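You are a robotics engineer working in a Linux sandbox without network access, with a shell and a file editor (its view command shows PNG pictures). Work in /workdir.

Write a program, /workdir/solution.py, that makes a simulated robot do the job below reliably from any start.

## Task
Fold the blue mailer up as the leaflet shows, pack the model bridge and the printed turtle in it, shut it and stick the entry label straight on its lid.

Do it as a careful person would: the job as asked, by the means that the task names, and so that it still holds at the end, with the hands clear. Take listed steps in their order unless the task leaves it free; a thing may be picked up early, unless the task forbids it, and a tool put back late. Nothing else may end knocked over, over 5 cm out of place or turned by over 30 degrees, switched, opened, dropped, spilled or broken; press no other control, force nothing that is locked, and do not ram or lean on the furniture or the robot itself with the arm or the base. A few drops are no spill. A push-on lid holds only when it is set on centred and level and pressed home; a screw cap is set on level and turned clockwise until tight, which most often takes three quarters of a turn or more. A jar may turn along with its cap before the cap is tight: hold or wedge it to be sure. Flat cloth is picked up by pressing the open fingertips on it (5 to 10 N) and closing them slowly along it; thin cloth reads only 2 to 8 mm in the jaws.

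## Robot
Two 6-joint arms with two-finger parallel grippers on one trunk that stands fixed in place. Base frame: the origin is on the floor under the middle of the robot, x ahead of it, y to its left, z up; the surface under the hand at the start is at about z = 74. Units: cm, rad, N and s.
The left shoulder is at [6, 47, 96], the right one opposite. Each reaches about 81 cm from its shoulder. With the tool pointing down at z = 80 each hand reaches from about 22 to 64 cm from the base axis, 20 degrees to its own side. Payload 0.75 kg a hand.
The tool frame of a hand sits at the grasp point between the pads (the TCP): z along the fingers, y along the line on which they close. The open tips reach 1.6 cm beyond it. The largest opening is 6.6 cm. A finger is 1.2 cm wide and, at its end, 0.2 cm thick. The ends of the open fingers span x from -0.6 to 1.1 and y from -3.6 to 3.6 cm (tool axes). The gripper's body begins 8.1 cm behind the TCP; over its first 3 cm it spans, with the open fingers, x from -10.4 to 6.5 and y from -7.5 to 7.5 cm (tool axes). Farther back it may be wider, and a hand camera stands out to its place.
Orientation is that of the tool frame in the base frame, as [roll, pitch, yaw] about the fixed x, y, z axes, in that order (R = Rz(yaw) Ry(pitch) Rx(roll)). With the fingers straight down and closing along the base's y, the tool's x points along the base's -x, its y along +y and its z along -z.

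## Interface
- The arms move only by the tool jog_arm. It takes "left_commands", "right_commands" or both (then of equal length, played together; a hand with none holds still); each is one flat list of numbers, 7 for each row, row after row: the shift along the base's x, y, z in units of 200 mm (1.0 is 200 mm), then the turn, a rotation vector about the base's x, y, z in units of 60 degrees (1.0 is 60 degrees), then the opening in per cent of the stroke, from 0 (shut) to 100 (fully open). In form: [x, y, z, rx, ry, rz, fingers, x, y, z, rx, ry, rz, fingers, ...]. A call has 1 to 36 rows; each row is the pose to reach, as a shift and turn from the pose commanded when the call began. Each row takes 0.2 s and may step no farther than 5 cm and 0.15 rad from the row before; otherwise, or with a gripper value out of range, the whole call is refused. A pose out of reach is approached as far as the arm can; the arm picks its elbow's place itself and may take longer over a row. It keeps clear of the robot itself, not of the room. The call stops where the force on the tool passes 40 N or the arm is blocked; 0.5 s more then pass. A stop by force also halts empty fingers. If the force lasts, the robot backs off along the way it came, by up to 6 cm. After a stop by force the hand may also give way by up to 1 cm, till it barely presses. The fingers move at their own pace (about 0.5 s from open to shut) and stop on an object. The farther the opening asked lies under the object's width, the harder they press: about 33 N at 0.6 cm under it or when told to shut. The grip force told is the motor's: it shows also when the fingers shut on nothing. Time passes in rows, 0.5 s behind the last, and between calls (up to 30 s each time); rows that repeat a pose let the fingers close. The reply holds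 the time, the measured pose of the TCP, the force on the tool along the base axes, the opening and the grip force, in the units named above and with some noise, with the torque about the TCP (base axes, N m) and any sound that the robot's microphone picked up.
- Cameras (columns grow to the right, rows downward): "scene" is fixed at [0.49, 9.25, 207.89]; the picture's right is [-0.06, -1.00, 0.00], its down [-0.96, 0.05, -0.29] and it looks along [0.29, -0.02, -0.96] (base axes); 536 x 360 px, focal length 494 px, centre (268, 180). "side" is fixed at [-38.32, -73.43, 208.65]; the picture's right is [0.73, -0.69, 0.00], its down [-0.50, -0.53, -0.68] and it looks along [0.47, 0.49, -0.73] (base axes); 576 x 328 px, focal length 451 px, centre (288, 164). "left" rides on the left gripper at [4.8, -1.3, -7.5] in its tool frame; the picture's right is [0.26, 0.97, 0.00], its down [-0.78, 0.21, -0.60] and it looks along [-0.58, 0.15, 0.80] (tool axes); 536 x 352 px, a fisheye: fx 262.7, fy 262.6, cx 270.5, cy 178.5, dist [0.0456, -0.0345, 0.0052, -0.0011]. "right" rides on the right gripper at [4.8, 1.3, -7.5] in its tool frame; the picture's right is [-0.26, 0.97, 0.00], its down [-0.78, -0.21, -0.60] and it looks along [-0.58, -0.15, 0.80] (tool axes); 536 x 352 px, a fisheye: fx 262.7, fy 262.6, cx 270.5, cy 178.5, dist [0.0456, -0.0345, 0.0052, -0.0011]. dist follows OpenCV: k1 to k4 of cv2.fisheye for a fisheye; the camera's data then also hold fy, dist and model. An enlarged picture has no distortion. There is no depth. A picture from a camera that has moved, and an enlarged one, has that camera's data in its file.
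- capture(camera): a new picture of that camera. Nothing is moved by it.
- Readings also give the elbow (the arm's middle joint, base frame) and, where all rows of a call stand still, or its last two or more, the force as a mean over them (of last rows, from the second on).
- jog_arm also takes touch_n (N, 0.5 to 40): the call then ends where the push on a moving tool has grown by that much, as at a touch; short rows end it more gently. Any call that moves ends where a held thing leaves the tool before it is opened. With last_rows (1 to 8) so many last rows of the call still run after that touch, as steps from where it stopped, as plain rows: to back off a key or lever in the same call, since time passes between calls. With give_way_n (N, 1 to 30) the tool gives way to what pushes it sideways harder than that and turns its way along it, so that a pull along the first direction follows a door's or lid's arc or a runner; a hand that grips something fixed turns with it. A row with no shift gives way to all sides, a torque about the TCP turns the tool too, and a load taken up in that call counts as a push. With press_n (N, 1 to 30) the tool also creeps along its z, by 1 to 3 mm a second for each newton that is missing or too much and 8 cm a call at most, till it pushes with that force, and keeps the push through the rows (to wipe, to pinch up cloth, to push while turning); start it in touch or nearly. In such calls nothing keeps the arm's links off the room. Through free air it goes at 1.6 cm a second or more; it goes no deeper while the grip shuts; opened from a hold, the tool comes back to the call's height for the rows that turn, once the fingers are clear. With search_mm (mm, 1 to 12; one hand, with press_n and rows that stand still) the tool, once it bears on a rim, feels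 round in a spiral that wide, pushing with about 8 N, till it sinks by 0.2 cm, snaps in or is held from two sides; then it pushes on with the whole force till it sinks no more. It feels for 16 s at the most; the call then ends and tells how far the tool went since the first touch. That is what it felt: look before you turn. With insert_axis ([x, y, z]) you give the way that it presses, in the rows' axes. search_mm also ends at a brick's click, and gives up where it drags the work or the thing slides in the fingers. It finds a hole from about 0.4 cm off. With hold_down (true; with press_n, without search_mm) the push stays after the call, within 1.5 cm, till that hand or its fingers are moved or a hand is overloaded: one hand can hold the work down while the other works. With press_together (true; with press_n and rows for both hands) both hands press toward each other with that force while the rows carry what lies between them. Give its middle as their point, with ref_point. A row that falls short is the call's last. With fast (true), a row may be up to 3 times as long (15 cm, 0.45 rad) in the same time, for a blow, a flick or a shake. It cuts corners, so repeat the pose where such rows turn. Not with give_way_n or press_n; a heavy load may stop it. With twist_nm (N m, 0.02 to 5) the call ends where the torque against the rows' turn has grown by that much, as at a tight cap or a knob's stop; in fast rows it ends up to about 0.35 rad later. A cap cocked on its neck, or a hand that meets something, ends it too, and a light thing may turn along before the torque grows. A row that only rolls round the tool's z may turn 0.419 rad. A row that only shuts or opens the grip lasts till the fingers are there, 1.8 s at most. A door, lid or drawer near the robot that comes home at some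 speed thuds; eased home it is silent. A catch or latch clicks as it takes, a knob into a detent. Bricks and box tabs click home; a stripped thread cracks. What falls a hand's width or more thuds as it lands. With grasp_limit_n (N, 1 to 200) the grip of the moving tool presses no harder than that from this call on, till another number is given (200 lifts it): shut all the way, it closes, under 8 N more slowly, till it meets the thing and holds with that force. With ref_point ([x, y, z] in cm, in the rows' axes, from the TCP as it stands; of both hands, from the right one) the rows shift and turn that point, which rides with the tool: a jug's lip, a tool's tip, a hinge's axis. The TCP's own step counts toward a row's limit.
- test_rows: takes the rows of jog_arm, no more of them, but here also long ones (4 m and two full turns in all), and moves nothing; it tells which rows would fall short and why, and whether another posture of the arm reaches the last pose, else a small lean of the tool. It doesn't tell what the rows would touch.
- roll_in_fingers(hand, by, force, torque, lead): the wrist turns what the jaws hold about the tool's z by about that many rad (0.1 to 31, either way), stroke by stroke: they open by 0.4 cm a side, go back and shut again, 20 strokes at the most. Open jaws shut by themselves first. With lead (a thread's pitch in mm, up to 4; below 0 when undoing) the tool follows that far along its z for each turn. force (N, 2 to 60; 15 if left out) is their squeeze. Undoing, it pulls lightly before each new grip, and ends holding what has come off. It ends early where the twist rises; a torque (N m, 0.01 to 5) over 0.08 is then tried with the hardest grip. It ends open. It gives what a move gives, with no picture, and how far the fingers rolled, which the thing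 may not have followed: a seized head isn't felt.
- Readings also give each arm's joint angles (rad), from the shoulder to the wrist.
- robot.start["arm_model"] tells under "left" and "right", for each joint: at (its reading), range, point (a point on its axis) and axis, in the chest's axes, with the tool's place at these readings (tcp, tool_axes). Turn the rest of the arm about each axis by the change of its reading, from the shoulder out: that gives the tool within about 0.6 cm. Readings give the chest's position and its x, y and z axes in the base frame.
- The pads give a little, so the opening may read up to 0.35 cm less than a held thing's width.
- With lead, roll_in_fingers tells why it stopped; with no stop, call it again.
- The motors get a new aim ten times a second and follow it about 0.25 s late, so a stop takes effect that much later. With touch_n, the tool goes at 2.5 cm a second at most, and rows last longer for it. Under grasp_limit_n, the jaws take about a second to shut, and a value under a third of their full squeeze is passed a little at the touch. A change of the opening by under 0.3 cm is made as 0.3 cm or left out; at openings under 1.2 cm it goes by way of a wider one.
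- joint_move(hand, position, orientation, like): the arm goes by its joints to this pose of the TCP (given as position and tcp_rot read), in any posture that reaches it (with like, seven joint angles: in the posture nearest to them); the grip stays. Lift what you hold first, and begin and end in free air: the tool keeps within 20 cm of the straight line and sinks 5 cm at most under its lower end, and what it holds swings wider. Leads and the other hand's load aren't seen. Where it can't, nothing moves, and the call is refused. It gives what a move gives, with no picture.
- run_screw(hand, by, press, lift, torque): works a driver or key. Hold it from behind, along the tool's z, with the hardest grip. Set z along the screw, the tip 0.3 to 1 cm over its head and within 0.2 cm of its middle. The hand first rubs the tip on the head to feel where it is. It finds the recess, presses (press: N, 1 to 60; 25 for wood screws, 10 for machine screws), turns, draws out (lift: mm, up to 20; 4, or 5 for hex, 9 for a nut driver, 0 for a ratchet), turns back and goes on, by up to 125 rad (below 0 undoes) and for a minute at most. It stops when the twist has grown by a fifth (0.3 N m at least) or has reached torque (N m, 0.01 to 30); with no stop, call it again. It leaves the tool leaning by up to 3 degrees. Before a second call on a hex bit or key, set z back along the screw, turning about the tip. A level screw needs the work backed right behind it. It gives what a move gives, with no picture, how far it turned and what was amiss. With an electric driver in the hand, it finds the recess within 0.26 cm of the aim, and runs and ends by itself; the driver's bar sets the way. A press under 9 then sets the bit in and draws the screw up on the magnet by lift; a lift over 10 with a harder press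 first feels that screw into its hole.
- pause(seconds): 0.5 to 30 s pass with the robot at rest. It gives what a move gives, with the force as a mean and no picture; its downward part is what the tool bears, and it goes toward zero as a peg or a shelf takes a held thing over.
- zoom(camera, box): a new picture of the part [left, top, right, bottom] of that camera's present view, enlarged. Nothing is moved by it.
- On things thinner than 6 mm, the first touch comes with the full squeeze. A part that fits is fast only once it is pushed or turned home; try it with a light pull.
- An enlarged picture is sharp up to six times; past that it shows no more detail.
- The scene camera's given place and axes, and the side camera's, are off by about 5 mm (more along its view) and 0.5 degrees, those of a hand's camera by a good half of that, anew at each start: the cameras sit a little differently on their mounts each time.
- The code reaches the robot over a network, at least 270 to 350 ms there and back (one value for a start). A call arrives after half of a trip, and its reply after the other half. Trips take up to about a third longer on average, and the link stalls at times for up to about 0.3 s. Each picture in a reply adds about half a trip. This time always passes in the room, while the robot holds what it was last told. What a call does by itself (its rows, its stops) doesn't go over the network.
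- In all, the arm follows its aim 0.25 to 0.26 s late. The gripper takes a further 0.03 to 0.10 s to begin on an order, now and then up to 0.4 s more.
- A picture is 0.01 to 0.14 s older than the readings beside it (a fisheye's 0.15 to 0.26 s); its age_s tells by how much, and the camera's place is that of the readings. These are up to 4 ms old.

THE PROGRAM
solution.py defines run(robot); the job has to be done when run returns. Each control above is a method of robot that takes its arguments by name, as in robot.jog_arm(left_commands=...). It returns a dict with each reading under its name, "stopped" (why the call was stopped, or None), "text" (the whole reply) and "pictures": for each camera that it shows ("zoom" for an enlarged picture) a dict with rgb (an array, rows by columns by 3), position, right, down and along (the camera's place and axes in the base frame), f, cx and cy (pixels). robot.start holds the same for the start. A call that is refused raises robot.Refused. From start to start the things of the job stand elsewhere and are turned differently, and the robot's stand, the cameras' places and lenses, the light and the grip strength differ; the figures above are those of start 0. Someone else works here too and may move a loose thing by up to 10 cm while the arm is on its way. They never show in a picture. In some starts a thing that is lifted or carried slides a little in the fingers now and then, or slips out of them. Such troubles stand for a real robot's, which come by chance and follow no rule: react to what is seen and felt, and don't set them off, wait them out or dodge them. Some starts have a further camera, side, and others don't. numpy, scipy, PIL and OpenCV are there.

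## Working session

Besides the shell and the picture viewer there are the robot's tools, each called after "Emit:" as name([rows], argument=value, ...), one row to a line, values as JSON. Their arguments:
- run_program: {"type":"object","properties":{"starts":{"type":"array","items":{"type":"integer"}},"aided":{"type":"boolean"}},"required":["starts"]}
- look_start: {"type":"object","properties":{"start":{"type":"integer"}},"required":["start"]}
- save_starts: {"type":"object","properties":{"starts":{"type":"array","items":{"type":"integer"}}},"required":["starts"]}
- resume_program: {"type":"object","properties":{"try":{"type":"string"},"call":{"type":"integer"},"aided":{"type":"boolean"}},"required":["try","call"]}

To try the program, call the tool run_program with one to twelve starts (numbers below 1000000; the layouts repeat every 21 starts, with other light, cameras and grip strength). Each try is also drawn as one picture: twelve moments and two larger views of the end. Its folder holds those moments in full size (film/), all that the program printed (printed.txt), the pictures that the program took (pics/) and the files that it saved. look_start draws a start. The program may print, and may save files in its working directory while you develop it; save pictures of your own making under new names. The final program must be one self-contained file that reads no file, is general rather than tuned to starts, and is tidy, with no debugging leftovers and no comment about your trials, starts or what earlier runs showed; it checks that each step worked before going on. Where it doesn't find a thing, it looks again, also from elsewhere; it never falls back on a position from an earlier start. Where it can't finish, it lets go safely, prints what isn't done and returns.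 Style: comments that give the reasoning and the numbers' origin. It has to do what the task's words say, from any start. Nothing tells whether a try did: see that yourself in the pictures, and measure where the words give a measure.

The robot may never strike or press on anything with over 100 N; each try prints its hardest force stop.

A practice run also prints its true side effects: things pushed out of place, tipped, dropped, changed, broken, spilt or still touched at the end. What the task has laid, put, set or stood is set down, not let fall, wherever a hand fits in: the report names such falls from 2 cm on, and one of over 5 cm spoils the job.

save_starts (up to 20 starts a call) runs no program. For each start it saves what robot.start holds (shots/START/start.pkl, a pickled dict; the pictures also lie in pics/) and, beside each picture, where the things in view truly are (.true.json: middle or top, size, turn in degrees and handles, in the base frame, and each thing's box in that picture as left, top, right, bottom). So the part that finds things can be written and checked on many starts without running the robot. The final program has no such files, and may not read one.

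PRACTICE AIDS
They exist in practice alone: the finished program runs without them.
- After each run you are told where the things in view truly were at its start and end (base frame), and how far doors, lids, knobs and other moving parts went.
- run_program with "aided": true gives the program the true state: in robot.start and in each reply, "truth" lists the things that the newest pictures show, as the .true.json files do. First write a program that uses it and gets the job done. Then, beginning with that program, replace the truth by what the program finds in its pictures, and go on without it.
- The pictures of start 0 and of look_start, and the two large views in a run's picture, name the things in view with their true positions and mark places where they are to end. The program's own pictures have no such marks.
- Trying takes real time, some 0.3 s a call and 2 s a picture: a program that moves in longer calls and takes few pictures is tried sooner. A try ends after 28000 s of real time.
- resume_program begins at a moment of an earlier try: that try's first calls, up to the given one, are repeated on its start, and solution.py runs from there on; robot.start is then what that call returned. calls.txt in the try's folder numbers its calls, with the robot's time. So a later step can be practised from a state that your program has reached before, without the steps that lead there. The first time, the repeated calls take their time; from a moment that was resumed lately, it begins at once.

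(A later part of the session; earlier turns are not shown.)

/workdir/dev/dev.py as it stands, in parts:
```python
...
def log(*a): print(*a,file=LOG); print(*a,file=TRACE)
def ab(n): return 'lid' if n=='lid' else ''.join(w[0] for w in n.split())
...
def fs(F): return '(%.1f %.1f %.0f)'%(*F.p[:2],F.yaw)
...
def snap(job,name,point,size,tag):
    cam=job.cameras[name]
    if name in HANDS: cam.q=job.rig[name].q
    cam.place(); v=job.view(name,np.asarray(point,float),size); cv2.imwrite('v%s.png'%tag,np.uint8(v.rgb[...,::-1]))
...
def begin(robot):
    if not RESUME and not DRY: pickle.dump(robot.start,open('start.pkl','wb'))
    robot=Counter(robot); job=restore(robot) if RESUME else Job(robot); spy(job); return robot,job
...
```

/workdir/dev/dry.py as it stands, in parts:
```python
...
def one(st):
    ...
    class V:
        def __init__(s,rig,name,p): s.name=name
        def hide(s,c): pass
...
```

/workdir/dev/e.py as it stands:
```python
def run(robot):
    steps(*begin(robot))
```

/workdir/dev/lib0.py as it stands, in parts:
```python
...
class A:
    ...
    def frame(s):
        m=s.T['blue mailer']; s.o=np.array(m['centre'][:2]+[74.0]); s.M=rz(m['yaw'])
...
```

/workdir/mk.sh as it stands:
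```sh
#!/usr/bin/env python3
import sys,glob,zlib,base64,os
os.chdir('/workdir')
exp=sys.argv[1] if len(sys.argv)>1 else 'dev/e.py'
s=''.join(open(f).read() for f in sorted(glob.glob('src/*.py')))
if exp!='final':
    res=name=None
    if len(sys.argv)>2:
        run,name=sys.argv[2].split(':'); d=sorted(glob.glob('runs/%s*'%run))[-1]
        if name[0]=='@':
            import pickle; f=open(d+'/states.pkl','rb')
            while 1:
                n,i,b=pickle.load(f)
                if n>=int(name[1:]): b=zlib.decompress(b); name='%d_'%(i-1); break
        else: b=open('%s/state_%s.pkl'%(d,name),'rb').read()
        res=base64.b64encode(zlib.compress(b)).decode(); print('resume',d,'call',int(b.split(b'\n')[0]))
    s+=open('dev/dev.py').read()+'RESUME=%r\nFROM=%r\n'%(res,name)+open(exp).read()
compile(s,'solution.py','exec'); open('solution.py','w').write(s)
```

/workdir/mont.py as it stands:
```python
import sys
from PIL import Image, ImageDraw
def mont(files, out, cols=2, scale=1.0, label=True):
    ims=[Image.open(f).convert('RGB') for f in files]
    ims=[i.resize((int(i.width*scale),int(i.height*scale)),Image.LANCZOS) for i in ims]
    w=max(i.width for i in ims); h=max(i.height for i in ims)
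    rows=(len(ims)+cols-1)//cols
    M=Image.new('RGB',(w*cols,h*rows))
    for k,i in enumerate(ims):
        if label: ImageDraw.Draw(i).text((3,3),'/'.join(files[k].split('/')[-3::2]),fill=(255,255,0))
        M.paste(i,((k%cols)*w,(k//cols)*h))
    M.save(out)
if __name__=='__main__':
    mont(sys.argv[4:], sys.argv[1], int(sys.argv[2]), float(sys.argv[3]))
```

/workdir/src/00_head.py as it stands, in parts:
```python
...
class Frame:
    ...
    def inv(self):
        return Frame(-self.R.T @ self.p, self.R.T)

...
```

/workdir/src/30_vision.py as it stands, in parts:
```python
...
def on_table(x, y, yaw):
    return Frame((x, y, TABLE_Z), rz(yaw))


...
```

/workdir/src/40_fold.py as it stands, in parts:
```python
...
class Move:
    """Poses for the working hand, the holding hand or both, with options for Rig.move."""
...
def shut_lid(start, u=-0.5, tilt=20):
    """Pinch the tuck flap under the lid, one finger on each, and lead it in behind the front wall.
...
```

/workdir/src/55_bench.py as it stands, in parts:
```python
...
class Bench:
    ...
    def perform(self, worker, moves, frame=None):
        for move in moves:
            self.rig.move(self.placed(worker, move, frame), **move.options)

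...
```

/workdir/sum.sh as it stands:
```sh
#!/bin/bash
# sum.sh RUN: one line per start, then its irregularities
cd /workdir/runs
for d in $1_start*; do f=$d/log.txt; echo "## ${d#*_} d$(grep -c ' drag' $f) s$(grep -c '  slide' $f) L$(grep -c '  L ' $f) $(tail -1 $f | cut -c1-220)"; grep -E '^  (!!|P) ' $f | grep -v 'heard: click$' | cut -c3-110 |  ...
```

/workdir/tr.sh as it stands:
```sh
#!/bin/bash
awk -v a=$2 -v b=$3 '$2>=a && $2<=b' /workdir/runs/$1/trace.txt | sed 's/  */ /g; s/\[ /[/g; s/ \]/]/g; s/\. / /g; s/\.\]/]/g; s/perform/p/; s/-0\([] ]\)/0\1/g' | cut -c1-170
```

Emit:
run_program(starts=[5,3,0,11,6,4], aided=true)

```text
start 5: the program ran to its end; ended at 695 s after 360 calls; force stops 0; side effects: none; picture: runs/083_start5/film.png
truly, at the start (base frame, cm): blue mailer middle [38.4, 15.2, 74.1], turned 102.0 degrees; model bridge middle [47.6, 39.3, 74.9], turned 4.0 degrees; blue mailer inside top [38.0, 15.1, 74.3], turned 102.0 degrees; printed turtle middle [21.9, 32.7, 74.8], turned -99.0 degrees; entry label middle [43.3, -12.6, 81.5], turned -79.0 degrees; blue mailer left lid wing middle [25.8, 2.6, 74.1], turned to 0.0 degrees (shut 90.0, open 0.0); blue mailer left back ear middle [33.3, 3.4, 74.1], turned to 0.0 degrees (shut 90.0, open 0.0); blue mailer right inner wall middle [34.7, 32.8, 74.1], turned to -0.0 degrees (shut 90.0, open 0.0); blue mailer right wall top middle [35.3, 29.7, 74.1], turned to -0.0 degrees (shut 90.0, open 0.0); blue mailer left wall top middle [41.4, 0.6, 74.1], turned to -0.0 degrees (shut 90.0, open 0.0); blue mailer left outer wall middle [40.7, 3.7, 74.1], turned to -0.0 degrees (shut 90.0, open 0.0); blue mailer left inner wall middle [42.0, -2.4, 74.1], turned to -0.0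 degrees (shut 90.0, open 0.0); blue mailer lid middle [23.8, 12.1, 74.1], turned to -0.0 degrees (shut 90.0, open 0.0); blue mailer right outer wall middle [36.0, 26.6, 74.1], turned to -0.0 degrees (shut 90.0, open 0.0); blue mailer back wall middle [31.0, 13.6, 74.1], turned to -0.0 degrees (shut 90.0, open 0.0); blue mailer tuck flap middle [17.0, 10.7, 74.1], turned to -0.0 degrees (shut 90.0, open 0.0)
truly, at the end (base frame, cm): blue mailer middle [28.9, 15.7, 74.2], turned -110.0 degrees; model bridge middle [54.6, 45.7, 74.9], turned -2.0 degrees; blue mailer inside top [29.3, 15.6, 74.3], turned -110.0 degrees; printed turtle middle [46.7, 49.4, 74.8], turned -6.0 degrees; entry label middle [43.3, -12.6, 81.5], turned -79.0 degrees; blue mailer left inner wall middle [35.2, 32.6, 74.2], turned to 0.1 degrees (shut 90.0, open 0.0); blue mailer left wall top middle [34.1, 29.7, 74.2], turned to -0.1 degrees (shut 90.0, open 0.0); blue mailer left front ear middle [25.7, 28.1, 74.2], turned to 0.0 degrees (shut 90.0, open 0.0); blue mailer left outer wall middle [33.0, 26.7, 74.2], turned to 0.0 degrees (shut 90.0, open 0.0); blue mailer left back ear middle [39.4, 23.0, 74.2], turned to 0.1 degrees (shut 90.0, open 0.0); blue mailer front wall middle [21.9, 18.3, 74.2], turned to 0.0 degrees (shut 90.0, open 0.0); blue mailer left lid wing middle [46.2, 19.7, 74.2], turned to 0.1 degrees (shut 90.0, open 0.0)
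truly, parts that move: blue mailer left lid wing turns from 90 (shut) to 0 (open) degrees: 0 at the start, 0 to 0.1 on the way, 0.1 at the end; blue mailer left back ear turns from 90 (shut) to 0 (open) degrees: 0 at the start, 0 to 0.1 on the way, 0.1 at the end; blue mailer right inner wall turns from 90 (shut) to 0 (open) degrees: -0 at the start, -0 to -0 on the way, 0 at the end; blue mailer right wall top turns from 90 (shut) to 0 (open) degrees: -0 at the start, -0 to -0 on the way, -0 at the end; blue mailer left wall top turns from 90 (shut) to 0 (open) degrees: -0 at the start, -0.1 to -0 on the way, -0.1 at the end; blue mailer left outer wall turns from 90 (shut) to 0 (open) degrees: -0 at the start, -0 to -0 on the way, 0 at the end; blue mailer left inner wall turns from 90 (shut) to 0 (open) degrees: -0 at the start, -0 to 0.1 on the way, 0.1 at the end; blue mailer lid turns from 90 (shut) to 0 (open) degrees: -0 at the start, -0 to -0 on the way, 0 at the end

start 3: the program ran to its end; ended at 249 s after 121 calls; force stops 0; side effects: none; picture: runs/083_start3/film.png
truly, at the start (base frame, cm): blue mailer middle [35.5, 7.8, 74.1], turned -142.0 degrees; model bridge middle [29.6, 33.8, 74.9], turned -147.0 degrees; blue mailer inside top [35.7, 7.5, 74.3], turned -142.0 degrees; printed turtle middle [44.0, 40.8, 74.8], turned 110.0 degrees; entry label middle [37.4, -26.1, 81.5], turned -115.0 degrees; blue mailer right back ear middle [31.8, -4.5, 74.1], turned to 0.0 degrees (shut 90.0, open 0.0); blue mailer right lid wing middle [37.0, -9.9, 74.1], turned to 0.0 degrees (shut 90.0, open 0.0); blue mailer back wall middle [40.1, 1.9, 74.1], turned to -0.0 degrees (shut 90.0, open 0.0); blue mailer right outer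 wall middle [26.3, 0.5, 74.1], turned to -0.0 degrees (shut 90.0, open 0.0); blue mailer lid middle [44.7, -3.8, 74.1], turned to -0.0 degrees (shut 90.0, open 0.0); blue mailer right wall top middle [23.8, -1.5, 74.1], turned to -0.0 degrees (shut 90.0, open 0.0); blue mailer left front ear middle [39.1, 20.1, 74.1], turned to -0.0 degrees (shut 90.0, open 0.0); blue mailer right inner wall middle [21.4, -3.4, 74.1], turned to -0.0 degrees (shut 90.0, open 0.0); blue mailer tuck flap middle [49.0, -9.3, 74.1], turned to -0.0 degrees (shut 90.0, open 0.0); blue mailer left inner wall middle [49.5, 19.0, 74.1], turned to -0.0 degrees (shut 90.0, open 0.0); blue mailer right front ear middle [22.7, 7.0, 74.1], turned to -0.0 degrees (shut 90.0, open 0.0)
truly, at the end (base frame, cm): blue mailer middle [31.9, 8.8, 74.2], turned -137.0 degrees; model bridge middle [45.1, 50.6, 74.9], turned 0.0 degrees; blue mailer inside top [32.2, 8.5, 74.3], turned -137.0 degrees; printed turtle middle [51.8, 38.1, 74.8], turned 108.0 degrees; entry label middle [37.4, -26.1, 81.5], turned -115.0 degrees; label feeder middle [41.7, -28.2, 77.7], turned -115.0 degrees; blue mailer left front ear middle [34.5, 21.3, 74.2], turned to 0.0 degrees (shut 90.0, open 0.0); blue mailer left inner wall middle [45.0, 21.1, 74.1], turned to 0.0 degrees (shut 90.0, open 0.0); blue mailer left wall top middle [42.7, 19.0, 74.2], turned to -0.0 degrees (shut 90.0, open 0.0); blue mailer front wall middle [26.8, 14.2, 74.2], turned to 0.0 degrees (shut 90.0, open 0.0); blue mailer left outer wall middle [40.4, 16.8, 74.2], turned to 0.0 degrees (shut 90.0, open 0.0)
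truly, parts that move: blue mailer right back ear turns from 90 (shut) to 0 (open) degrees: 0 at the start, 0 to 0 on the way, 0 at the end; blue mailer right lid wing turns from 90 (shut) to 0 (open) degrees: 0 at the start, 0 to 0 on the way, 0 at the end; blue mailer back wall turns from 90 (shut) to 0 (open) degrees: -0 at the start, -0 to -0 on the way, 0 at the end; blue mailer right outer wall turns from 90 (shut) to 0 (open) degrees: -0 at the start, -0 to -0 on the way, 0 at the end; blue mailer lid turns from 90 (shut) to 0 (open) degrees: -0 at the start, -0 to -0 on the way, -0 at the end; blue mailer right wall top turns from 90 (shut) to 0 (open) degrees: -0 at the start, -0 to -0 on the way, 0 at the end; blue mailer left front ear turns from 90 (shut) to 0 (open) degrees: -0 at the start, -0 to -0 on the way, 0 at the end; blue mailer right inner wall turns from 90 (shut) to 0 (open) degrees: -0 at the start, -0 to -0 on the way, 0 at the end

start 0: the program ran to its end; ended at 1067 s after 484 calls; force stops 2, the hardest at 40 N; side effects: none; picture: runs/083_start0/film.png
truly, at the start (base frame, cm): blue mailer middle [30.5, 4.3, 74.1], turned -100.0 degrees; model bridge middle [44.1, 23.2, 74.9], turned -120.0 degrees; blue mailer inside top [30.9, 4.2, 74.3], turned -100.0 degrees; printed turtle middle [40.2, 38.0, 74.8], turned 129.0 degrees; entry label middle [48.7, -19.2, 81.5], turned -116.0 degrees; blue mailer left inner wall middle [33.5, 22.0, 74.1], turned to -0.0 degrees (shut 90.0, open 0.0); blue mailer left wall top middle [32.9, 19.0, 74.1], turned to -0.0 degrees (shut 90.0, open 0.0); blue mailer left outer wall middle [32.4, 15.9, 74.1], turned to -0.0 degrees (shut 90.0, open 0.0); blue mailer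 right outer wall middle [28.6, -7.2, 74.1], turned to -0.0 degrees (shut 90.0, open 0.0); blue mailer left back ear middle [39.5, 13.4, 74.1], turned to 0.0 degrees (shut 90.0, open 0.0); blue mailer right front ear middle [21.5, -4.8, 74.1], turned to -0.0 degrees (shut 90.0, open 0.0); blue mailer right wall top middle [28.0, -10.4, 74.1], turned to -0.0 degrees (shut 90.0, open 0.0); blue mailer right back ear middle [36.0, -7.3, 74.1], turned to 0.0 degrees (shut 90.0, open 0.0); blue mailer front wall middle [23.1, 5.5, 74.1], turned to 0.0 degrees (shut 90.0, open 0.0); blue mailer right inner wall middle [27.5, -13.4, 74.1], turned to -0.0 degrees (shut 90.0, open 0.0); blue mailer left front ear middle [25.0, 15.9, 74.1], turned to -0.0 degrees (shut 90.0, open 0.0)
truly, at the end (base frame, cm): blue mailer middle [29.1, -45.6, 74.1], turned -156.0 degrees; model bridge middle [30.2, -44.5, 75.2], turned 28.0 degrees; blue mailer inside top [29.2, -46.0, 74.3], turned -156.0 degrees; printed turtle middle [24.0, -47.7, 75.1], turned -70.0 degrees; entry label middle [48.7, -19.2, 81.5], turned -116.0 degrees; blue mailer tuck flap middle [29.2, -46.0, 87.5], turned to 103.1 degrees (shut 90.0, open 0.0); blue mailer lid middle [30.6, -48.9, 84.2], turned to 12.0 degrees (shut 90.0, open 0.0); blue mailer right lid wing middle [22.7, -50.3, 83.8], turned to 87.6 degrees (shut 90.0, open 0.0); blue mailer left lid wing middle [36.8, -43.9, 83.8], turned to 89.4 degrees (shut 90.0, open 0.0); blue mailer right wall top middle [21.3, -49.1, 79.8], turned to 92.6 degrees (shut 90.0, open 0.0); blue mailer back wall middle [31.0, -49.8, 77.0], turned to 90.2 degrees (shut 90.0, open 0.0); blue mailer right inner wall middle [21.6, -48.9, 77.1], turned to 86.7 degrees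 (shut 90.0, open 0.0); blue mailer right back ear middle [22.4, -51.5, 76.8], turned to 89.4 degrees (shut 90.0, open 0.0); blue mailer right outer wall middle [21.0, -49.2, 77.0], turned to 89.5 degrees (shut 90.0, open 0.0); blue mailer right front ear middle [20.2, -46.7, 76.8], turned to 89.4 degrees (shut 90.0, open 0.0); blue mailer left wall top middle [36.8, -42.1, 79.8], turned to 94.0 degrees (shut 90.0, open 0.0)
truly, parts that move: blue mailer left inner wall turns from 90 (shut) to 0 (open) degrees: -0 at the start, -0 to 103.9 on the way, 85.3 at the end; blue mailer left wall top turns from 90 (shut) to 0 (open) degrees: -0 at the start, -0.1 to 98.2 on the way, 94 at the end; blue mailer left outer wall turns from 90 (shut) to 0 (open) degrees: -0 at the start, -0 to 90.5 on the way, 89.5 at the end; blue mailer right outer wall turns from 90 (shut) to 0 (open) degrees: -0 at the start, -0 to 90.5 on the way, 89.5 at the end; blue mailer left back ear turns from 90 (shut) to 0 (open) degrees: 0 at the start, -78.6 to 158.8 on the way, 89.4 at the end; blue mailer right front ear turns from 90 (shut) to 0 (open) degrees: -0 at the start, -18.8 to 158.7 on the way, 89.4 at the end; blue mailer right wall top turns from 90 (shut) to 0 (open) degrees: -0 at the start, -0.2 to 94 on the way, 92.6 at the end; blue mailer right back ear turns from 90 (shut) to 0 (open) degrees: 0 at the start, -76.5 to 156.7 on the way, 89.4 at the end

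start 11: the program ran to its end; ended at 1438 s after 646 calls; force stops 0; side effects: none; picture: runs/083_start11/film.png
truly, at the start (base frame, cm): blue mailer middle [42.2, 7.8, 74.1], turned 46.0 degrees; model bridge middle [53.2, 36.7, 74.9], turned 54.0 degrees; blue mailer inside top [42.0, 8.1, 74.3], turned 46.0 degrees; printed turtle middle [62.5, 12.3, 74.8], turned -155.0 degrees; entry label middle [47.5, -19.5, 81.5], turned -125.0 degrees; blue mailer left wall top middle [31.9, -2.9, 74.1], turned to -0.0 degrees (shut 90.0, open 0.0); blue mailer left inner wall middle [29.8, -5.2, 74.1], turned to 0.0 degrees (shut 90.0, open 0.0); blue mailer left front ear middle [40.3, -4.9, 74.1], turned to -0.0 degrees (shut 90.0, open 0.0); blue mailer left outer wall middle [34.1, -0.6, 74.1], turned to -0.0 degrees (shut 90.0, open 0.0); blue mailer left back ear middle [29.7, 5.3, 74.1], turned to 0.0 degrees (shut 90.0, open 0.0); blue mailer front wall middle [47.6, 2.6, 74.1], turned to 0.0 degrees (shut 90.0, open 0.0); label feeder middle [51.4, -22.2, 77.7], turned -125.0 degrees; blue mailer back wall middle [36.8, 13.0, 74.1], turned to -0.0 degrees (shut 90.0, open 0.0); blue mailer left lid wing middle [24.8, 11.0, 74.1], turned to 0.0 degrees (shut 90.0, open 0.0); blue mailer right lid wing middle [38.3, 25.1, 74.1], turned to 0.0 degrees (shut 90.0, open 0.0); blue mailer lid middle [31.5, 18.1, 74.1], turned to -0.0 degrees (shut 90.0, open 0.0)
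truly, at the end (base frame, cm): blue mailer middle [39.9, -2.8, 74.1], turned -88.0 degrees; model bridge middle [40.4, -0.1, 75.2], turned -87.0 degrees; blue mailer inside top [40.3, -2.8, 74.3], turned -88.0 degrees; printed turtle middle [41.7, -6.9, 75.1], turned 2.0 degrees; entry label middle [40.2, -4.9, 79.8], turned -88.0 degrees; label feeder middle [51.4, -22.2, 77.7], turned -125.0 degrees; blue mailer right wall top middle [40.1, -11.4, 79.8], turned to 93.6 degrees (shut 90.0, open 0.0); blue mailer right front ear middle [37.4, -11.4, 76.9], turned to 89.4 degrees (shut 90.0, open 0.0)
truly, parts that move: blue mailer left wall top turns from 90 (shut) to 0 (open) degrees: -0 at the start, -0.2 to 93.6 on the way, 93.6 at the end; blue mailer left inner wall turns from 90 (shut) to 0 (open) degrees: 0 at the start, 0 to 109.8 on the way, 85.7 at the end; blue mailer left front ear turns from 90 (shut) to 0 (open) degrees: -0 at the start, -20.4 to 159.1 on the way, 89.4 at the end; blue mailer left outer wall turns from 90 (shut) to 0 (open) degrees: -0 at the start, -0.1 to 90.2 on the way, 89.5 at the end; blue mailer left back ear turns from 90 (shut) to 0 (open) degrees: 0 at the start, -78.9 to 161.7 on the way, 89.4 at the end; blue mailer front wall turns from 90 (shut) to 0 (open) degrees: 0 at the start, -0.1 to 145.5 on the way, 89.2 at the end; blue mailer back wall turns from 90 (shut) to 0 (open) degrees: -0 at the start, -0 to 161.3 on the way, 91.2 at the end; blue mailer left lid wing turns from 90 (shut) to 0 (open) degrees: 0 at the start, 0 to 152.2 on the way, 90.4 at the end

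start 6: the program ran to its end; ended at 1208 s after 515 calls; force stops 0; side effects: none; picture: runs/083_start6/film.png
truly, at the start (base frame, cm): blue mailer middle [24.8, 0.6, 74.1], turned -90.0 degrees; model bridge middle [27.5, 27.4, 74.9], turned -2.0 degrees; blue mailer inside top [25.2, 0.6, 74.3], turned -90.0 degrees; printed turtle middle [38.5, 21.4, 74.8], turned 166.0 degrees; entry label middle [38.9, -32.6, 81.5], turned -86.0 degrees; blue mailer left inner wall middle [24.7, 18.5, 74.1], turned to -0.0 degrees (shut 90.0, open 0.0); blue mailer left back ear middle [32.1, 11.1, 74.1], turned to 0.0 degrees (shut 90.0, open 0.0); blue mailer left wall top middle [24.7, 15.5, 74.1], turned to -0.0 degrees (shut 90.0, open 0.0); blue mailer left lid wing middle [39.5, 10.4, 74.1], turned to 0.0 degrees (shut 90.0, open 0.0); blue mailer left outer wall middle [24.7, 12.3, 74.1], turned to -0.0 degrees (shut 90.0, open 0.0); blue mailer right back ear middle [32.2, -9.9, 74.1], turned to 0.0 degrees (shut 90.0, open 0.0); blue mailer right outer wall middle [24.8, -11.1, 74.1], turned to -0.0 degrees (shut 90.0, open 0.0); blue mailer back wall middle [32.3, 0.6, 74.1], turned to -0.0 degrees (shut 90.0, open 0.0); blue mailer left front ear middle [17.4, 11.0, 74.1], turned to -0.0 degrees (shut 90.0, open 0.0); blue mailer right wall top middle [24.9, -14.3, 74.1], turned to -0.0 degrees (shut 90.0, open 0.0); blue mailer lid middle [39.6, 0.7, 74.1], turned to -0.0 degrees (shut 90.0, open 0.0)
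truly, at the end (base frame, cm): blue mailer middle [37.7, 1.5, 74.1], turned -102.0 degrees; model bridge middle [38.5, 3.8, 75.2], turned -102.0 degrees; blue mailer inside top [38.1, 1.4, 74.3], turned -102.0 degrees; printed turtle middle [38.2, -2.6, 75.1], turned -14.0 degrees; entry label middle [36.9, -0.2, 79.8], turned -100.0 degrees; label feeder middle [43.7, -32.2, 77.7], turned -86.0 degrees
truly, parts that move: blue mailer left inner wall turns from 90 (shut) to 0 (open) degrees: -0 at the start, -0 to 100.3 on the way, 84.5 at the end; blue mailer left back ear turns from 90 (shut) to 0 (open) degrees: 0 at the start, -78.5 to 159.3 on the way, 89.4 at the end; blue mailer left wall top turns from 90 (shut) to 0 (open) degrees: -0 at the start, -0.2 to 94.8 on the way, 94.8 at the end; blue mailer left lid wing turns from 90 (shut) to 0 (open) degrees: 0 at the start, 0 to 152.3 on the way, 90.4 at the end; blue mailer left outer wall turns from 90 (shut) to 0 (open) degrees: -0 at the start, -0.1 to 90.4 on the way, 89.5 at the end; blue mailer right back ear turns from 90 (shut) to 0 (open) degrees: 0 at the start, -76 to 156.1 on the way, 89.4 at the end; blue mailer right outer wall turns from 90 (shut) to 0 (open) degrees: -0 at the start, -0 to 91.9 on the way, 89.5 at the end; blue mailer back wall turns from 90 (shut) to 0 (open) degrees: -0 at the start, -0 to 161 on the way, 91.3 at the end

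start 4: the program ran to its end; ended at 1136 s after 512 calls; force stops 0; side effects: none; picture: runs/083_start4/film.png
truly, at the start (base frame, cm): blue mailer middle [45.4, 3.9, 74.1], turned 81.0 degrees; model bridge middle [53.3, 28.5, 74.9], turned 171.0 degrees; blue mailer inside top [45.1, 4.0, 74.3], turned 81.0 degrees; printed turtle middle [45.9, 39.2, 74.8], turned 91.0 degrees; entry label middle [47.4, -31.0, 81.5], turned -101.0 degrees; blue mailer left back ear middle [36.5, -5.3, 74.1], turned to 0.0 degrees (shut 90.0, open 0.0); blue mailer left lid wing middle [29.3, -3.3, 74.1], turned to 0.0 degrees (shut 90.0, open 0.0); blue mailer left wall top middle [43.1, -10.8, 74.1], turned to -0.0 degrees (shut 90.0, open 0.0); blue mailer left inner wall middle [42.6, -13.8, 74.1], turned to -0.0 degrees (shut 90.0, open 0.0); blue mailer left outer wall middle [43.6, -7.6, 74.1], turned to -0.0 degrees (shut 90.0, open 0.0); blue mailer back wall middle [38.0, 5.1, 74.1], turned to -0.0 degrees (shut 90.0, open 0.0); blue mailer lid middle [30.8, 6.3, 74.1], turned to -0.0 degrees (shut 90.0, open 0.0); blue mailer left front ear middle [51.0, -7.6, 74.1], turned to -0.0 degrees (shut 90.0, open 0.0); blue mailer right lid wing middle [32.4, 15.9, 74.1], turned to 0.0 degrees (shut 90.0, open 0.0); blue mailer tuck flap middle [23.9, 7.4, 74.1], turned to -0.0 degrees (shut 90.0, open 0.0); blue mailer right back ear middle [39.9, 15.5, 74.1], turned to 0.0 degrees (shut 90.0, open 0.0)
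truly, at the end (base frame, cm): blue mailer middle [38.3, -4.9, 74.1], turned -87.0 degrees; model bridge middle [37.8, -2.1, 75.2], turned -86.0 degrees; blue mailer inside top [38.7, -4.9, 74.3], turned -87.0 degrees; printed turtle middle [38.0, -8.5, 75.1], turned -178.0 degrees; entry label middle [38.3, -6.6, 79.8], turned -84.0 degrees; label feeder middle [52.1, -31.9, 77.7], turned -101.0 degrees; blue mailer right wall top middle [38.8, -13.4, 79.8], turned to 93.4 degrees (shut 90.0, open 0.0); blue mailer right front ear middle [36.1, -13.6, 76.9], turned to 89.4 degrees (shut 90.0, open 0.0); blue mailer right outer wall middle [38.8, -13.8, 77.0], turned to 89.5 degrees (shut 90.0, open 0.0); blue mailer right inner wall middle [38.8, -13.1, 77.0], turned to 85.9 degrees (shut 90.0, open 0.0); blue mailer right lid wing middle [38.9, -12.6, 77.6], turned to 91.1 degrees (shut 90.0, open 0.0); blue mailer right back ear middle [41.4, -13.3, 76.8], turned to 89.8 degrees (shut 90.0, open 0.0)
truly, parts that move: blue mailer left back ear turns from 90 (shut) to 0 (open) degrees: 0 at the start, -77.6 to 158.6 on the way, 89.4 at the end; blue mailer left lid wing turns from 90 (shut) to 0 (open) degrees: 0 at the start, 0 to 152.6 on the way, 90.7 at the end; blue mailer left wall top turns from 90 (shut) to 0 (open) degrees: -0 at the start, -0.1 to 97.4 on the way, 94 at the end; blue mailer left inner wall turns from 90 (shut) to 0 (open) degrees: -0 at the start, -0 to 107.7 on the way, 85.2 at the end; blue mailer left outer wall turns from 90 (shut) to 0 (open) degrees: -0 at the start, -0 to 90.4 on the way, 89.5 at the end; blue mailer back wall turns from 90 (shut) to 0 (open) degrees: -0 at the start, -0 to 160.7 on the way, 91.2 at the end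; blue mailer lid turns from 90 (shut) to 0 (open) degrees: -0 at the start, -97.7 to 91.5 on the way, 91.5 at the end; blue mailer left front ear turns from 90 (shut) to 0 (open) degrees: -0 at the start, -23.6 to 157.6 on the way, 89.4 at the end
```

```bash
cd /workdir; sed -i 's/        def __init__(s,rig,name,p): s.name=name/&\n        def hide(s,c): pass/' dev/dry.py; ./sum.sh 083; grep -h "drag" runs/083_start{5,3,11,4}/log.txt | cut -c1-80
```

```text
## start0 d2 s5 L17 FAIL 13 shut the lid 484 Trouble('the lid does not stay shut') lid:1981
!! 306 stopped in row 4 (left hand): the held thing left the tool; the commanded pose is now the measured on
!! 413 stopped in row 24 (right hand): FORCE at 40 N 
!! 457 stopped in row 9 (right hand): FORCE at 40 N 
P 470 Once more: the left hand finds no free way to [ 28. -43.  82.].
P 481 Once more: the left hand finds no free way to [ 30. -42.  82.].
## start11 d3 s6 L23 == 14: call 646, 1436 s sim, 1903 real
P 386 Once more: the left side wall does not stay up.
!! 436 stopped in row 20 (left hand): the held thing left the tool; the commanded pose is now the measured o
!! 472 stopped in row 27 (left hand): the held thing left the tool; the commanded pose is now the measured o
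P 472 Once more: a hand was stopped on its way.
## start3 d0 s0 L0 FAIL 1 fold the back wall up 121 Trouble('the back wall does not stay up') back_wall:1883
!! 69 right hand out of reach, approached as far as the arm can: row 6 (row 6: the arm would meet the robot'
!! 70 right hand out of reach, approached as far as the arm can: row 1 (row 1: the arm would meet the robot'
!! 90 right hand out of reach, approached as far as the arm can: row 2 (row 2: the arm would meet the robot'
P 94 Once more: the hands find no hold by which to slide the blank.
P 97 Once more: the hands find no hold by which to slide the blank.
P 99 Once more: the hands find no hold by which to slide the blank.
## start4 d2 s4 L18 == 14: call 512, 1135 s sim, 1572 real
## start5 d6 s0 L12 FAIL 1 fold the back wall up 360 Trouble('the back wall does not stay up') back_wall:1883
P 238 Once more: the lid's wing does not come off the table.
P 299 Once more: the lid's wing does not come off the table.
P 358 Once more: the lid's wing does not come off the table.
## start6 d2 s5 L18 == 14: call 515, 1207 s sim, 1586 real
!! 170 stopped in row 8 (left hand): the held thing left the tool; the commanded pose is now the measured on
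P 170 Once more: a hand was stopped on its way.
!! 323 heard: click stopped in row 4 (left hand): the held thing left the tool; the commanded pose is now th
  drag 107 (28.0 15.0 -110) got (34.2 18.5 -136)
  drag 133 (28.0 15.0 -110) got (33.2 17.2 -129)
  drag 144 (28.0 15.0 -110) got (30.8 16.6 -120)
  drag 155 (28.0 15.0 -110) got (29.5 16.7 -119)
  drag 180 (28.0 15.0 -110) got (29.5 14.9 -113)
  drag 208 (28.0 15.0 -110) got (28.2 14.9 -110)
  drag 116 (33.0 4.5 -95) got (33.5 4.7 -93)
  drag 141 (36.0 3.0 -90) got (36.0 3.1 -90)
  drag 185 (47.0 15.0 -115) got (47.0 14.7 -114)
  drag 93 (36.0 -4.5 -85) got (36.9 -4.1 -82)
  drag 129 (38.0 -1.5 -75) got (38.3 -1.7 -76)
```

```bash
cd /workdir; sed -n '/== 9/,$p' runs/083_start0/log.txt | cut -c1-140 | head -20; ./tr.sh 083_start0 445 461; echo; ./tr.sh 082_start13 428 437
```

```text
== 9: call 365, 819 s sim, 1041 real
  L 386 (39.4 4.9 -88) a0.98 e(-0.0 0.2 -1) lid=-59 llw=91/90
== 10: call 386, 862 s sim, 1118 real
  slide 406 (30.0 -16.5 -115) got (30.3 -16.4 -115)
  !! 413 stopped in row 24 (right hand): FORCE at 40 N 
  L 418 (30.4 -16.4 -114) a0.98 e(0.1 -0.3 0) lid=-58 tf=59/60
== 11: call 418, 929 s sim, 1248 real
  L 429 (30.8 -16.3 -112) a0.98 e(0.1 -0.2 0) lid=-60 rlw=88/88
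== 12: call 429, 960 s sim, 1307 real
  slide 436 (39.0 -4.5 -90) got (38.1 -5.1 -94)
  !! 457 stopped in row 9 (right hand): FORCE at 40 N 
  L 468 (27.8 -48.8 -155) a0.00 e(3.7 1.6 1) lid=58/12* tf=88/103*
  P 470 Once more: the left hand finds no free way to [ 28. -43.  82.].
  l 479 (30.2 -47.6 -152) a0.54 e(1.0 1.6 3) lid=41/12* tf=55/103*
  P 481 Once more: the left hand finds no free way to [ 30. -42.  82.].
  l 484 (29.8 -45.6 -156) a0.83 e(0.5 -0.4 -1)
FAIL 13 shut the lid 484 Trouble('the lid does not stay shut') lid:1981
 m 445 f l [-8.3 0 7.5] e[-0.1 -0.1 -0.5] F[1 5 -3] g0.0 | r [7.5 11 13.8] e[0 0 0] F[6 -6 0] g6.3
 m 446 f l [-8.3 0 7.5] e[-0.2 -0.1 -0.7] F[2 4 -4] g0.0 | r [7.5 11 13.8] e[0 0 0] F[3 -4 0] g6.3
 l 449 (39.2 -5.4 -96) a0.98 e(0.1 -0.0 -0)
 m 450 f l [-8.3 0 7.5] e[-0.1 -0.2 -0.7] F[1 2 -4] g0.0
 m 451 f l [-8.4 0 6.3] e[-0.2 -0.3 -0.3] F[0 0 11] g0.0
 m 452 f l [-8.4 0 6.3] e[-0.1 -0.3 -0.2] F[2 0 8] g0.0 | r [-0.5 -2.1 13.7] e[0 -0.5 0] F[-2 1 1] g6.6
 m 453 f l [-8.4 0 6.3] e[-0.1 -0.3 -0.2] F[1 1 9] g0.0 | r [-0.5 -1.4 8.9] e[0.5 0.4 0] F[-7 3 -1] g6.3
 m 454 f l [-8.4 0 6.3] e[-0.1 -0.4 -0.3] F[1 1 10] g0.0 | r [-0.5 -0.9 8.4] e[0.4 0.2 -0.1] F[-7 2 -1] g4.4
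 m 455 f l [-8.4 0 6.3] e[-0.1 -0.4 -0.3] F[2 1 9] g0.0 | r [-0.5 -1.3 6.7] e[0.3 0.5 0.2] F[-1 0 6] g4.6
 m 456 f l [-8.4 0 6.3] e[-0.1 -0.4 -0.3] F[1 1 8] g0.0 | r [-0.5 -3.6 6.3] e[0.4 1.7 1.1] F[5 0 17] g4.7
 !! 457 stopped in row 9 (right hand): FORCE at 40 N 
 m 458 f l [-8.4 0 6.3] e[-0.1 -0.2 -0.2] F[-2 -1 20] g0.0
 m 458 f l [-8.4 0 6.3] e[-0.1 -0.2 -0.2] F[-2 -1 20] g0.0 | r [-0.4 -1.7 8.8] e[-0.1 0.1 0.2] F[0 0 2] g3.1
 m 459 f l [-11.2 0 8.3] e[-0.1 -0.2 -0.5] F[3 6 -5] g0.0
 m 460 f r [-0.5 -3.3 11] e[0.1 1.3 1.4] F[-1 4 4] g0.7
 m 461 f l [-53.9 -17.5 22] e[0 -0.2 -0.3] F[-1 4 1] g0.0 | r [45.6 -7.8 22] e[0.1 0.1 0.1] F[-1 1 -3] g0.4

 l 430 (34.8 -1.5 -82) a0.98 e(-0.0 0.1 1)
 m 431 f l [-8.4 0 7.5] e[-0.1 -0.1 -0.1] F[-2 -4 3] g0.0
 m 432 f l [-8.3 0 6.3] e[-0.2 -0.1 -0.2] F[-2 -1 16] g0.0
 m 433 f l [-8.3 0 6.3] e[-0.2 -0.1 -0.2] F[-3 -1 16] g0.0 | r [-0.5 -2.1 13.7] e[-0.3 -0.4 0.1] F[0 1 1] g6.6
 m 434 f l [-8.3 0 6.3] e[-0.2 -0.1 -0.2] F[-2 -1 16] g0.0 | r [-0.5 -1.4 8.9] e[0.2 0.3 0.1] F[-7 4 -1] g6.3
 m 435 f l [-8.3 0 6.3] e[-0.2 -0.1 -0.3] F[-2 -1 16] g0.0 | r [-0.5 -0.9 8.4] e[0.2 0 -0.1] F[-5 2 0] g4.4
 m 436 f l [-8.3 0 6.3] e[-0.2 -0.1 -0.3] F[-2 -1 15] g0.0 | r [-0.5 -1.3 6.7] e[0.2 0.3 0.1] F[-1 -1 6] g4.6
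 m 437 f l [-8.3 0 6.3] e[-0.2 -0.1 -0.3] F[-2 -1 16] g0.0 | r [-0.5 -3.6 6.3] e[0.6 0.4 -0.5] F[-3 3 5] g4.2
```

```bash
cd /workdir; cat >> dev/dev.py <<'E'
def where(job,tag,size=24,names=('lid','tuck flap','front wall')):
    R=job.robot; R.fresh.clear(); snap(job,'scene',job.mailer.frame((0,0,5)),size,tag); m=R.fresh['blue mailer']; T=job.mailer.frame.inv()@job.K@on_table(*m['centre'][:2],m['yaw'])
    log('  W',R.n,tag,fs(T),'tilt',m['tilt'],' '.join('%s=%.0f'%(ab(n),R.fresh.get('blue mailer '+n,{}).get('now',-99)) for n in names))
E
cat > dev/x.py <<'E'
def run(robot):
    robot,job=begin(robot); rig=job.rig; F=job.mailer.frame
    moves=shut_lid(-60)
    where(job,'a'); snap(job,'right',F((-1,-2,6)),14,'ar'); snap(job,'left',F((-4,-2,6)),14,'al')
    job.perform('right',[Move(moves[4].work[0],step=.5)])
    where(job,'b'); snap(job,'right',F((-1,-2,6)),14,'br'); snap(job,'left',F((-4,-2,6)),14,'bl')
    job.perform('right',[Move(moves[4].work[1],step=.5)])
    where(job,'c'); snap(job,'right',F((-1,-2,6)),14,'cr'); snap(job,'left',F((-4,-2,6)),14,'cl')
E
./mk.sh dev/x.py 083_start0:@455
```

```text
resume runs/083_start0 call 455
```

Emit:
resume_program(try="083_start0", call=455, aided=true)

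```text
start 0: the program ran to its end; ended at 1027 s after 12 calls; force stops 1, the hardest at 40 N; side effects: cp box lid is still touched; cp box flap is still touched; cp box front is still touched; picture: runs/084_start0/film.png
truly, at the start (base frame, cm): blue mailer middle [30.5, 4.3, 74.1], turned -100.0 degrees; model bridge middle [44.1, 23.2, 74.9], turned -120.0 degrees; blue mailer inside top [30.9, 4.2, 74.3], turned -100.0 degrees; printed turtle middle [40.2, 38.0, 74.8], turned 129.0 degrees; entry label middle [48.7, -19.2, 81.5], turned -116.0 degrees; blue mailer left inner wall middle [33.5, 22.0, 74.1], turned to -0.0 degrees (shut 90.0, open 0.0); blue mailer left wall top middle [32.9, 19.0, 74.1], turned to -0.0 degrees (shut 90.0, open 0.0); blue mailer left outer wall middle [32.4, 15.9, 74.1], turned to -0.0 degrees (shut 90.0, open 0.0); blue mailer right outer wall middle [28.6, -7.2, 74.1], turned to -0.0 degrees (shut 90.0, open 0.0); blue mailer left back ear middle [39.5, 13.4, 74.1], turned to 0.0 degrees (shut 90.0, open 0.0); blue mailer right front ear middle [21.5, -4.8, 74.1], turned to -0.0 degrees (shut 90.0, open 0.0); blue mailer right wall top middle [28.0, -10.4, 74.1], turned to -0.0 degrees (shut 90.0, open 0.0); blue mailer right back ear middle [36.0, -7.3, 74.1], turned to 0.0 degrees (shut 90.0, open 0.0); blue mailer front wall middle [23.1, 5.5, 74.1], turned to 0.0 degrees (shut 90.0, open 0.0); blue mailer right inner wall middle [27.5, -13.4, 74.1], turned to -0.0 degrees (shut 90.0, open 0.0); blue mailer left front ear middle [25.0, 15.9, 74.1], turned to -0.0 degrees (shut 90.0, open 0.0)
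truly, at the end (base frame, cm): blue mailer middle [38.8, -5.1, 74.1], turned -97.0 degrees; model bridge middle [38.7, -2.4, 75.2], turned 87.0 degrees; blue mailer inside top [39.2, -5.2, 74.3], turned -97.0 degrees; printed turtle middle [38.4, -8.8, 75.1], turned -9.0 degrees; entry label middle [48.7, -19.2, 81.5], turned -116.0 degrees; blue mailer left wall top middle [39.8, 3.3, 79.8], turned to 94.8 degrees (shut 90.0, open 0.0); blue mailer tuck flap middle [35.4, -4.7, 80.7], turned to 119.4 degrees (shut 90.0, open 0.0); blue mailer left lid wing middle [39.3, 2.6, 79.6], turned to 89.7 degrees (shut 90.0, open 0.0); blue mailer lid middle [39.1, -5.2, 81.5], turned to 66.8 degrees (shut 90.0, open 0.0); blue mailer left outer wall middle [39.8, 3.6, 77.0], turned to 89.5 degrees (shut 90.0, open 0.0); blue mailer left inner wall middle [39.8, 2.9, 77.0], turned to 84.5 degrees (shut 90.0, open 0.0); blue mailer left front ear middle [37.2, 3.6, 76.8], turned to 89.4 degrees (shut 90.0, open 0.0); blue mailer left back ear middle [42.4, 3.0, 76.8], turned to 89.4 degrees (shut 90.0, open 0.0); blue mailer front wall middle [34.2, -4.6, 77.0], turned to 90.8 degrees (shut 90.0, open 0.0); blue mailer right lid wing middle [37.5, -12.8, 79.6], turned to 88.4 degrees (shut 90.0, open 0.0); blue mailer back wall middle [43.4, -5.7, 77.0], turned to 91.3 degrees (shut 90.0, open 0.0)
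truly, parts that move: blue mailer left inner wall turns from 90 (shut) to 0 (open) degrees: -0 at the start, -0 to 103.9 on the way, 84.5 at the end; blue mailer left wall top turns from 90 (shut) to 0 (open) degrees: -0 at the start, -0.1 to 98.2 on the way, 94.8 at the end; blue mailer left outer wall turns from 90 (shut) to 0 (open) degrees: -0 at the start, -0 to 90.4 on the way, 89.5 at the end; blue mailer right outer wall turns from 90 (shut) to 0 (open) degrees: -0 at the start, -0 to 90.5 on the way, 89.5 at the end; blue mailer left back ear turns from 90 (shut) to 0 (open) degrees: 0 at the start, -78.6 to 158.8 on the way, 89.4 at the end; blue mailer right front ear turns from 90 (shut) to 0 (open) degrees: -0 at the start, -18.8 to 158.7 on the way, 89.4 at the end; blue mailer right wall top turns from 90 (shut) to 0 (open) degrees: -0 at the start, -0.2 to 94 on the way, 93.9 at the end; blue mailer right back ear turns from 90 (shut) to 0 (open) degrees: 0 at the start, -76.5 to 156.7 on the way, 89.4 at the end
```

```bash
cd /workdir; cat runs/084_start0/trace.txt | cut -c1-200 | sed 's/  */ /g'; cd runs/084_start0; python3 ../../mont.py /tmp/m.png 3 0.75 va.png var.png val.png vb.png vbr.png vbl.png vc.png vcr.png vcl.png
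```

```text
 W 456 a (-0.0 -0.1 -1) tilt 0 lid=60 tf=127 fw=90
 !! 459 stopped in row 2 (right hand): the held thing left the tool; the commanded pose is now the measured one
 m 460 f r [-0.5 -1.2 7.6] e[0.4 0.3 0.1] F[ 2 -2 0] g4.5
 W 461 b (-0.1 0.0 0) tilt 0 lid=52 tf=126 fw=90
 m 464 f r [-0.5 -1.3 6.7] e[ 0.2 0.3 -0.1] F[-1 -1 10] g4.6
 W 465 c (-0.3 0.4 -1) tilt 0 lid=67 tf=119 fw=91
```

View /tmp/m.png

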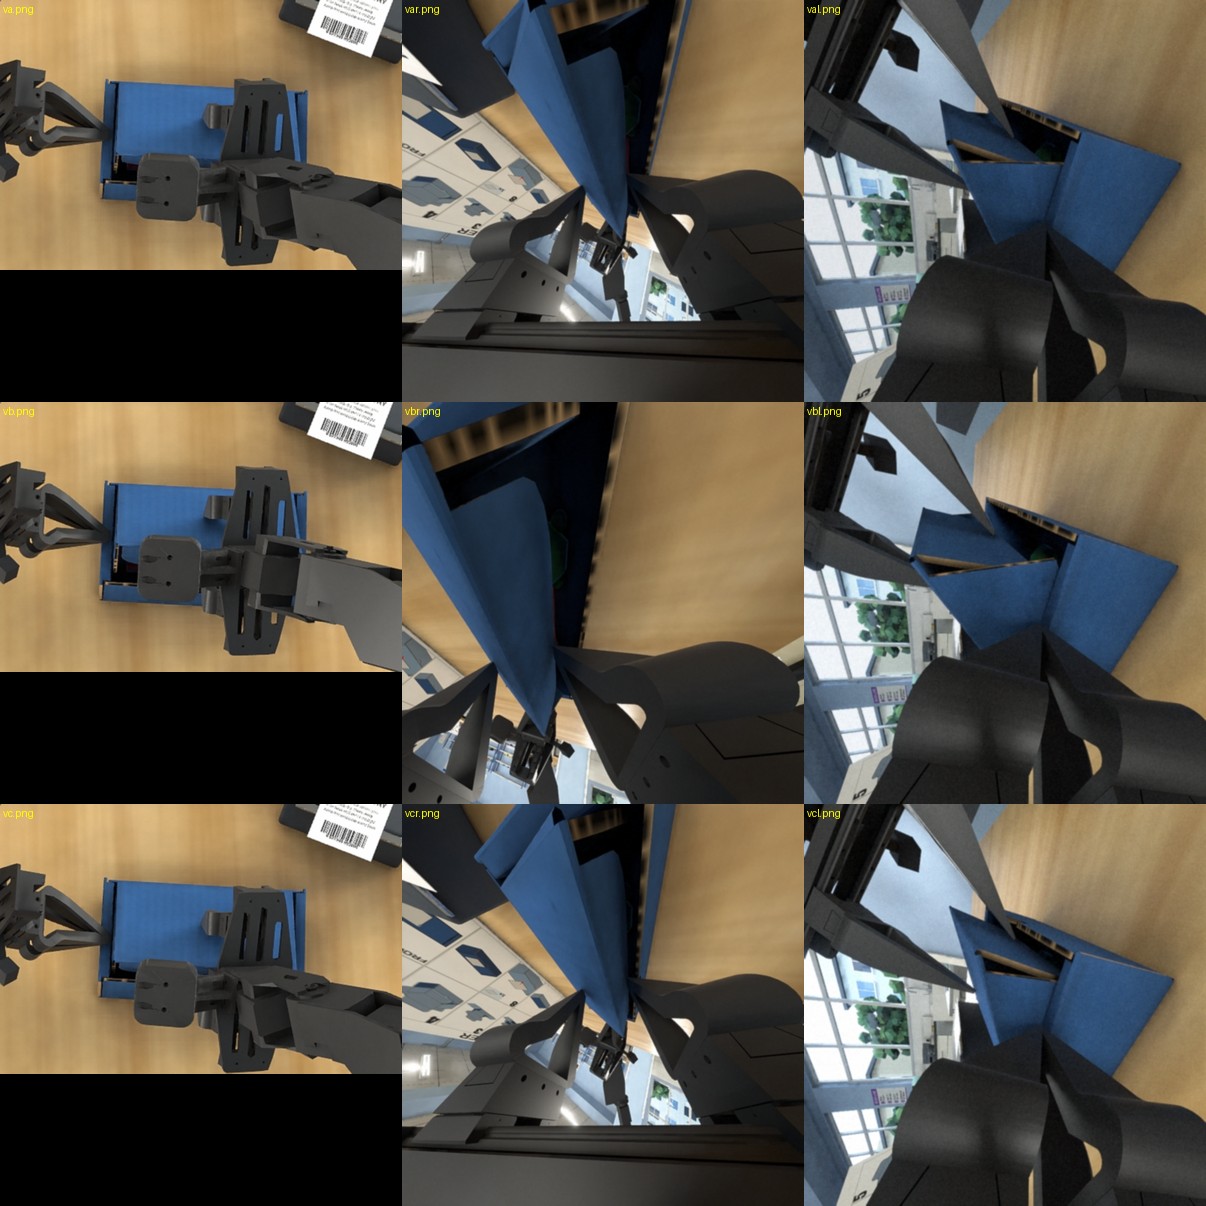

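```bash
cd /workdir; ./tr.sh 083_start0 430 445 | cut -c1-130; grep -E "^ *(44[3-6]|450|451) " runs/083_start0/calls.txt | cut -c1-260
```

```text
 m 431 f l [-2.5 -5.1 3.4] e[-0.1 0.3 0.3] F[-3 -3 25] g0.2 | r [13.7 8 16] e[0.1 0.1 -0.2] F[-4 5 0] g4.0
 m 432 f l [-14.4 -2.4 3.6] e[0.2 -0.2 0] F[-4 -6 8] g0.2
 m 433 f l [-14.4 -2.4 3.4] e[0.2 -0.1 0.2] F[-5 -8 28] g0.2
 l 436 (38.1 -5.1 -94) a0.98 e(0.1 -0.1 -1)
 slide 436 (39.0 -4.5 -90) got (38.1 -5.1 -94)
 m 438 f l [-2.8 -4.4 8.4] e[-0.1 -0.1 -0.3] F[0 0 -5] g4.0
 l 441 (39.1 -5.4 -96) a0.98 e(0.2 -0.1 -0)
 m 442 f l [-8.3 0 7.5] e[0 -0.1 -0.5] F[1 1 2] g0.0 | r [7.5 11 13.8] e[0 0 0] F[5 -7 0] g6.3
 m 443 f l [-8.3 0 7.5] e[-0.1 0 -0.5] F[1 1 0] g0.0 | r [7.5 11 13.8] e[0 0 0] F[5 -7 0] g6.3
 m 444 f l [-8.3 0 7.5] e[-0.1 0 -0.5] F[2 3 -1] g0.0 | r [7.5 11 13.8] e[0 0 0] F[5 -7 1] g6.3
 m 445 f l [-8.3 0 7.5] e[-0.1 -0.1 -0.5] F[1 5 -3] g0.0 | r [7.5 11 13.8] e[0 0 0] F[6 -6 0] g6.3
443 992.3 s jog_arm
444 993.5 s jog_arm
445 994.8 s jog_arm
446 996.1 s jog_arm
450 999.2 s jog_arm
451 1001.3 s jog_arm
```

```bash
cd /workdir; grep -E "^    m [0-9]+ drag" runs/083_start5/trace.txt | awk 'NR%3!=0' | sed 's/  */ /g; s/\[ /[/g; s/ \]/]/g; s/\. / /g; s/\.\]/]/g; s/ g1.[01]//g; s/ 0.5\]/]/g; s/ drag//' | cut -c1-130 | head -24; grep -E "^  [lL] " runs/083_start5/trace.txt | awk '{print $2,$3,$4,$5}' | uniq -f1 | head -16 | tr '\n' ' '; echo; ./tr.sh 083_start5 218 232 | cut -c1-140
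```

```text
41 (38.1 15.5 102) 71 (35.7 18.9 138) 77 (35.8 18.9 138) 83 (33.4 20.9 175) 87 (33.5 20.8 175) 93 (33.4 21.6 -153) 97 (33.3 21.5 -153) 107 (34.2 18.5 -136) 133 (33.2 17.2 -129) 144 (30.8 16.6 -120) 149 (31.1 16.9 -121) 155 (29.5 16.7 -119) 159 (29.6 16.8 -119) 168 (29.7 16.9 -119) 174 (29.6 16.9 -119) 180 (29.5 14.9 -113) 
 m 218 f l [-9.7 15.7 3.4] e[4.6 -1.8 -0.7] F[0 1 -4] g3.4 | r [4 15.7 0.6] e[-0.2 0.1 0] F[10 -1 22] g2.0
 m 219 f l [-12.6 15.7 2.8] e[-0.2 0 0] F[2 9 -4] g3.4 | r [4 15.7 0.6] e[-0.2 0.1 -0.1] F[2 1 27] g2.0
 m 220 f l [-16.6 16.2 2.8] e[-0.2 -0.1 0] F[-2 -7 2] g3.4 | r [4 15.7 0.6] e[-0.2 0.1 -0.1] F[2 0 28] g2.0
 m 221 f r [4 15.7 2.6] e[-0.2 0 0.2] F[-10 3 -5] g2.0
 L 224 (28.3 15.2 -110) a0.97 e(-0.1 -0.0 0) llw=-5/0
 m 226 f l [-11.7 15.7 2.6] e[-0.1 0.1 0] F[0 -4 3] g3.4 | r [4 15.7 2.6] e[-0.2 0.1 0] F[10 -2 2] g2.0
 l 229 (28.3 15.2 -110) a0.98 e(-0.1 0.0 0)
 m 230 f r [4 15.7 0.6] e[-0.2 0.1 0.1] F[1 0 26] g2.0
 m 231 f l [-10.8 15.7 0.4] e[0.3 -0.5 -0.4] F[-1 -6 2] g3.4 | r [4 15.7 0.6] e[-0.2 0.1 0] F[0 1 26] g2.0
 m 232 f l [-9.7 15.7 3.4] e[4.6 -1.9 -0.8] F[-1 1 -6] g3.4 | r [4 15.7 0.6] e[-0.3 0 0.1] F[8 1 21] g2.0
```

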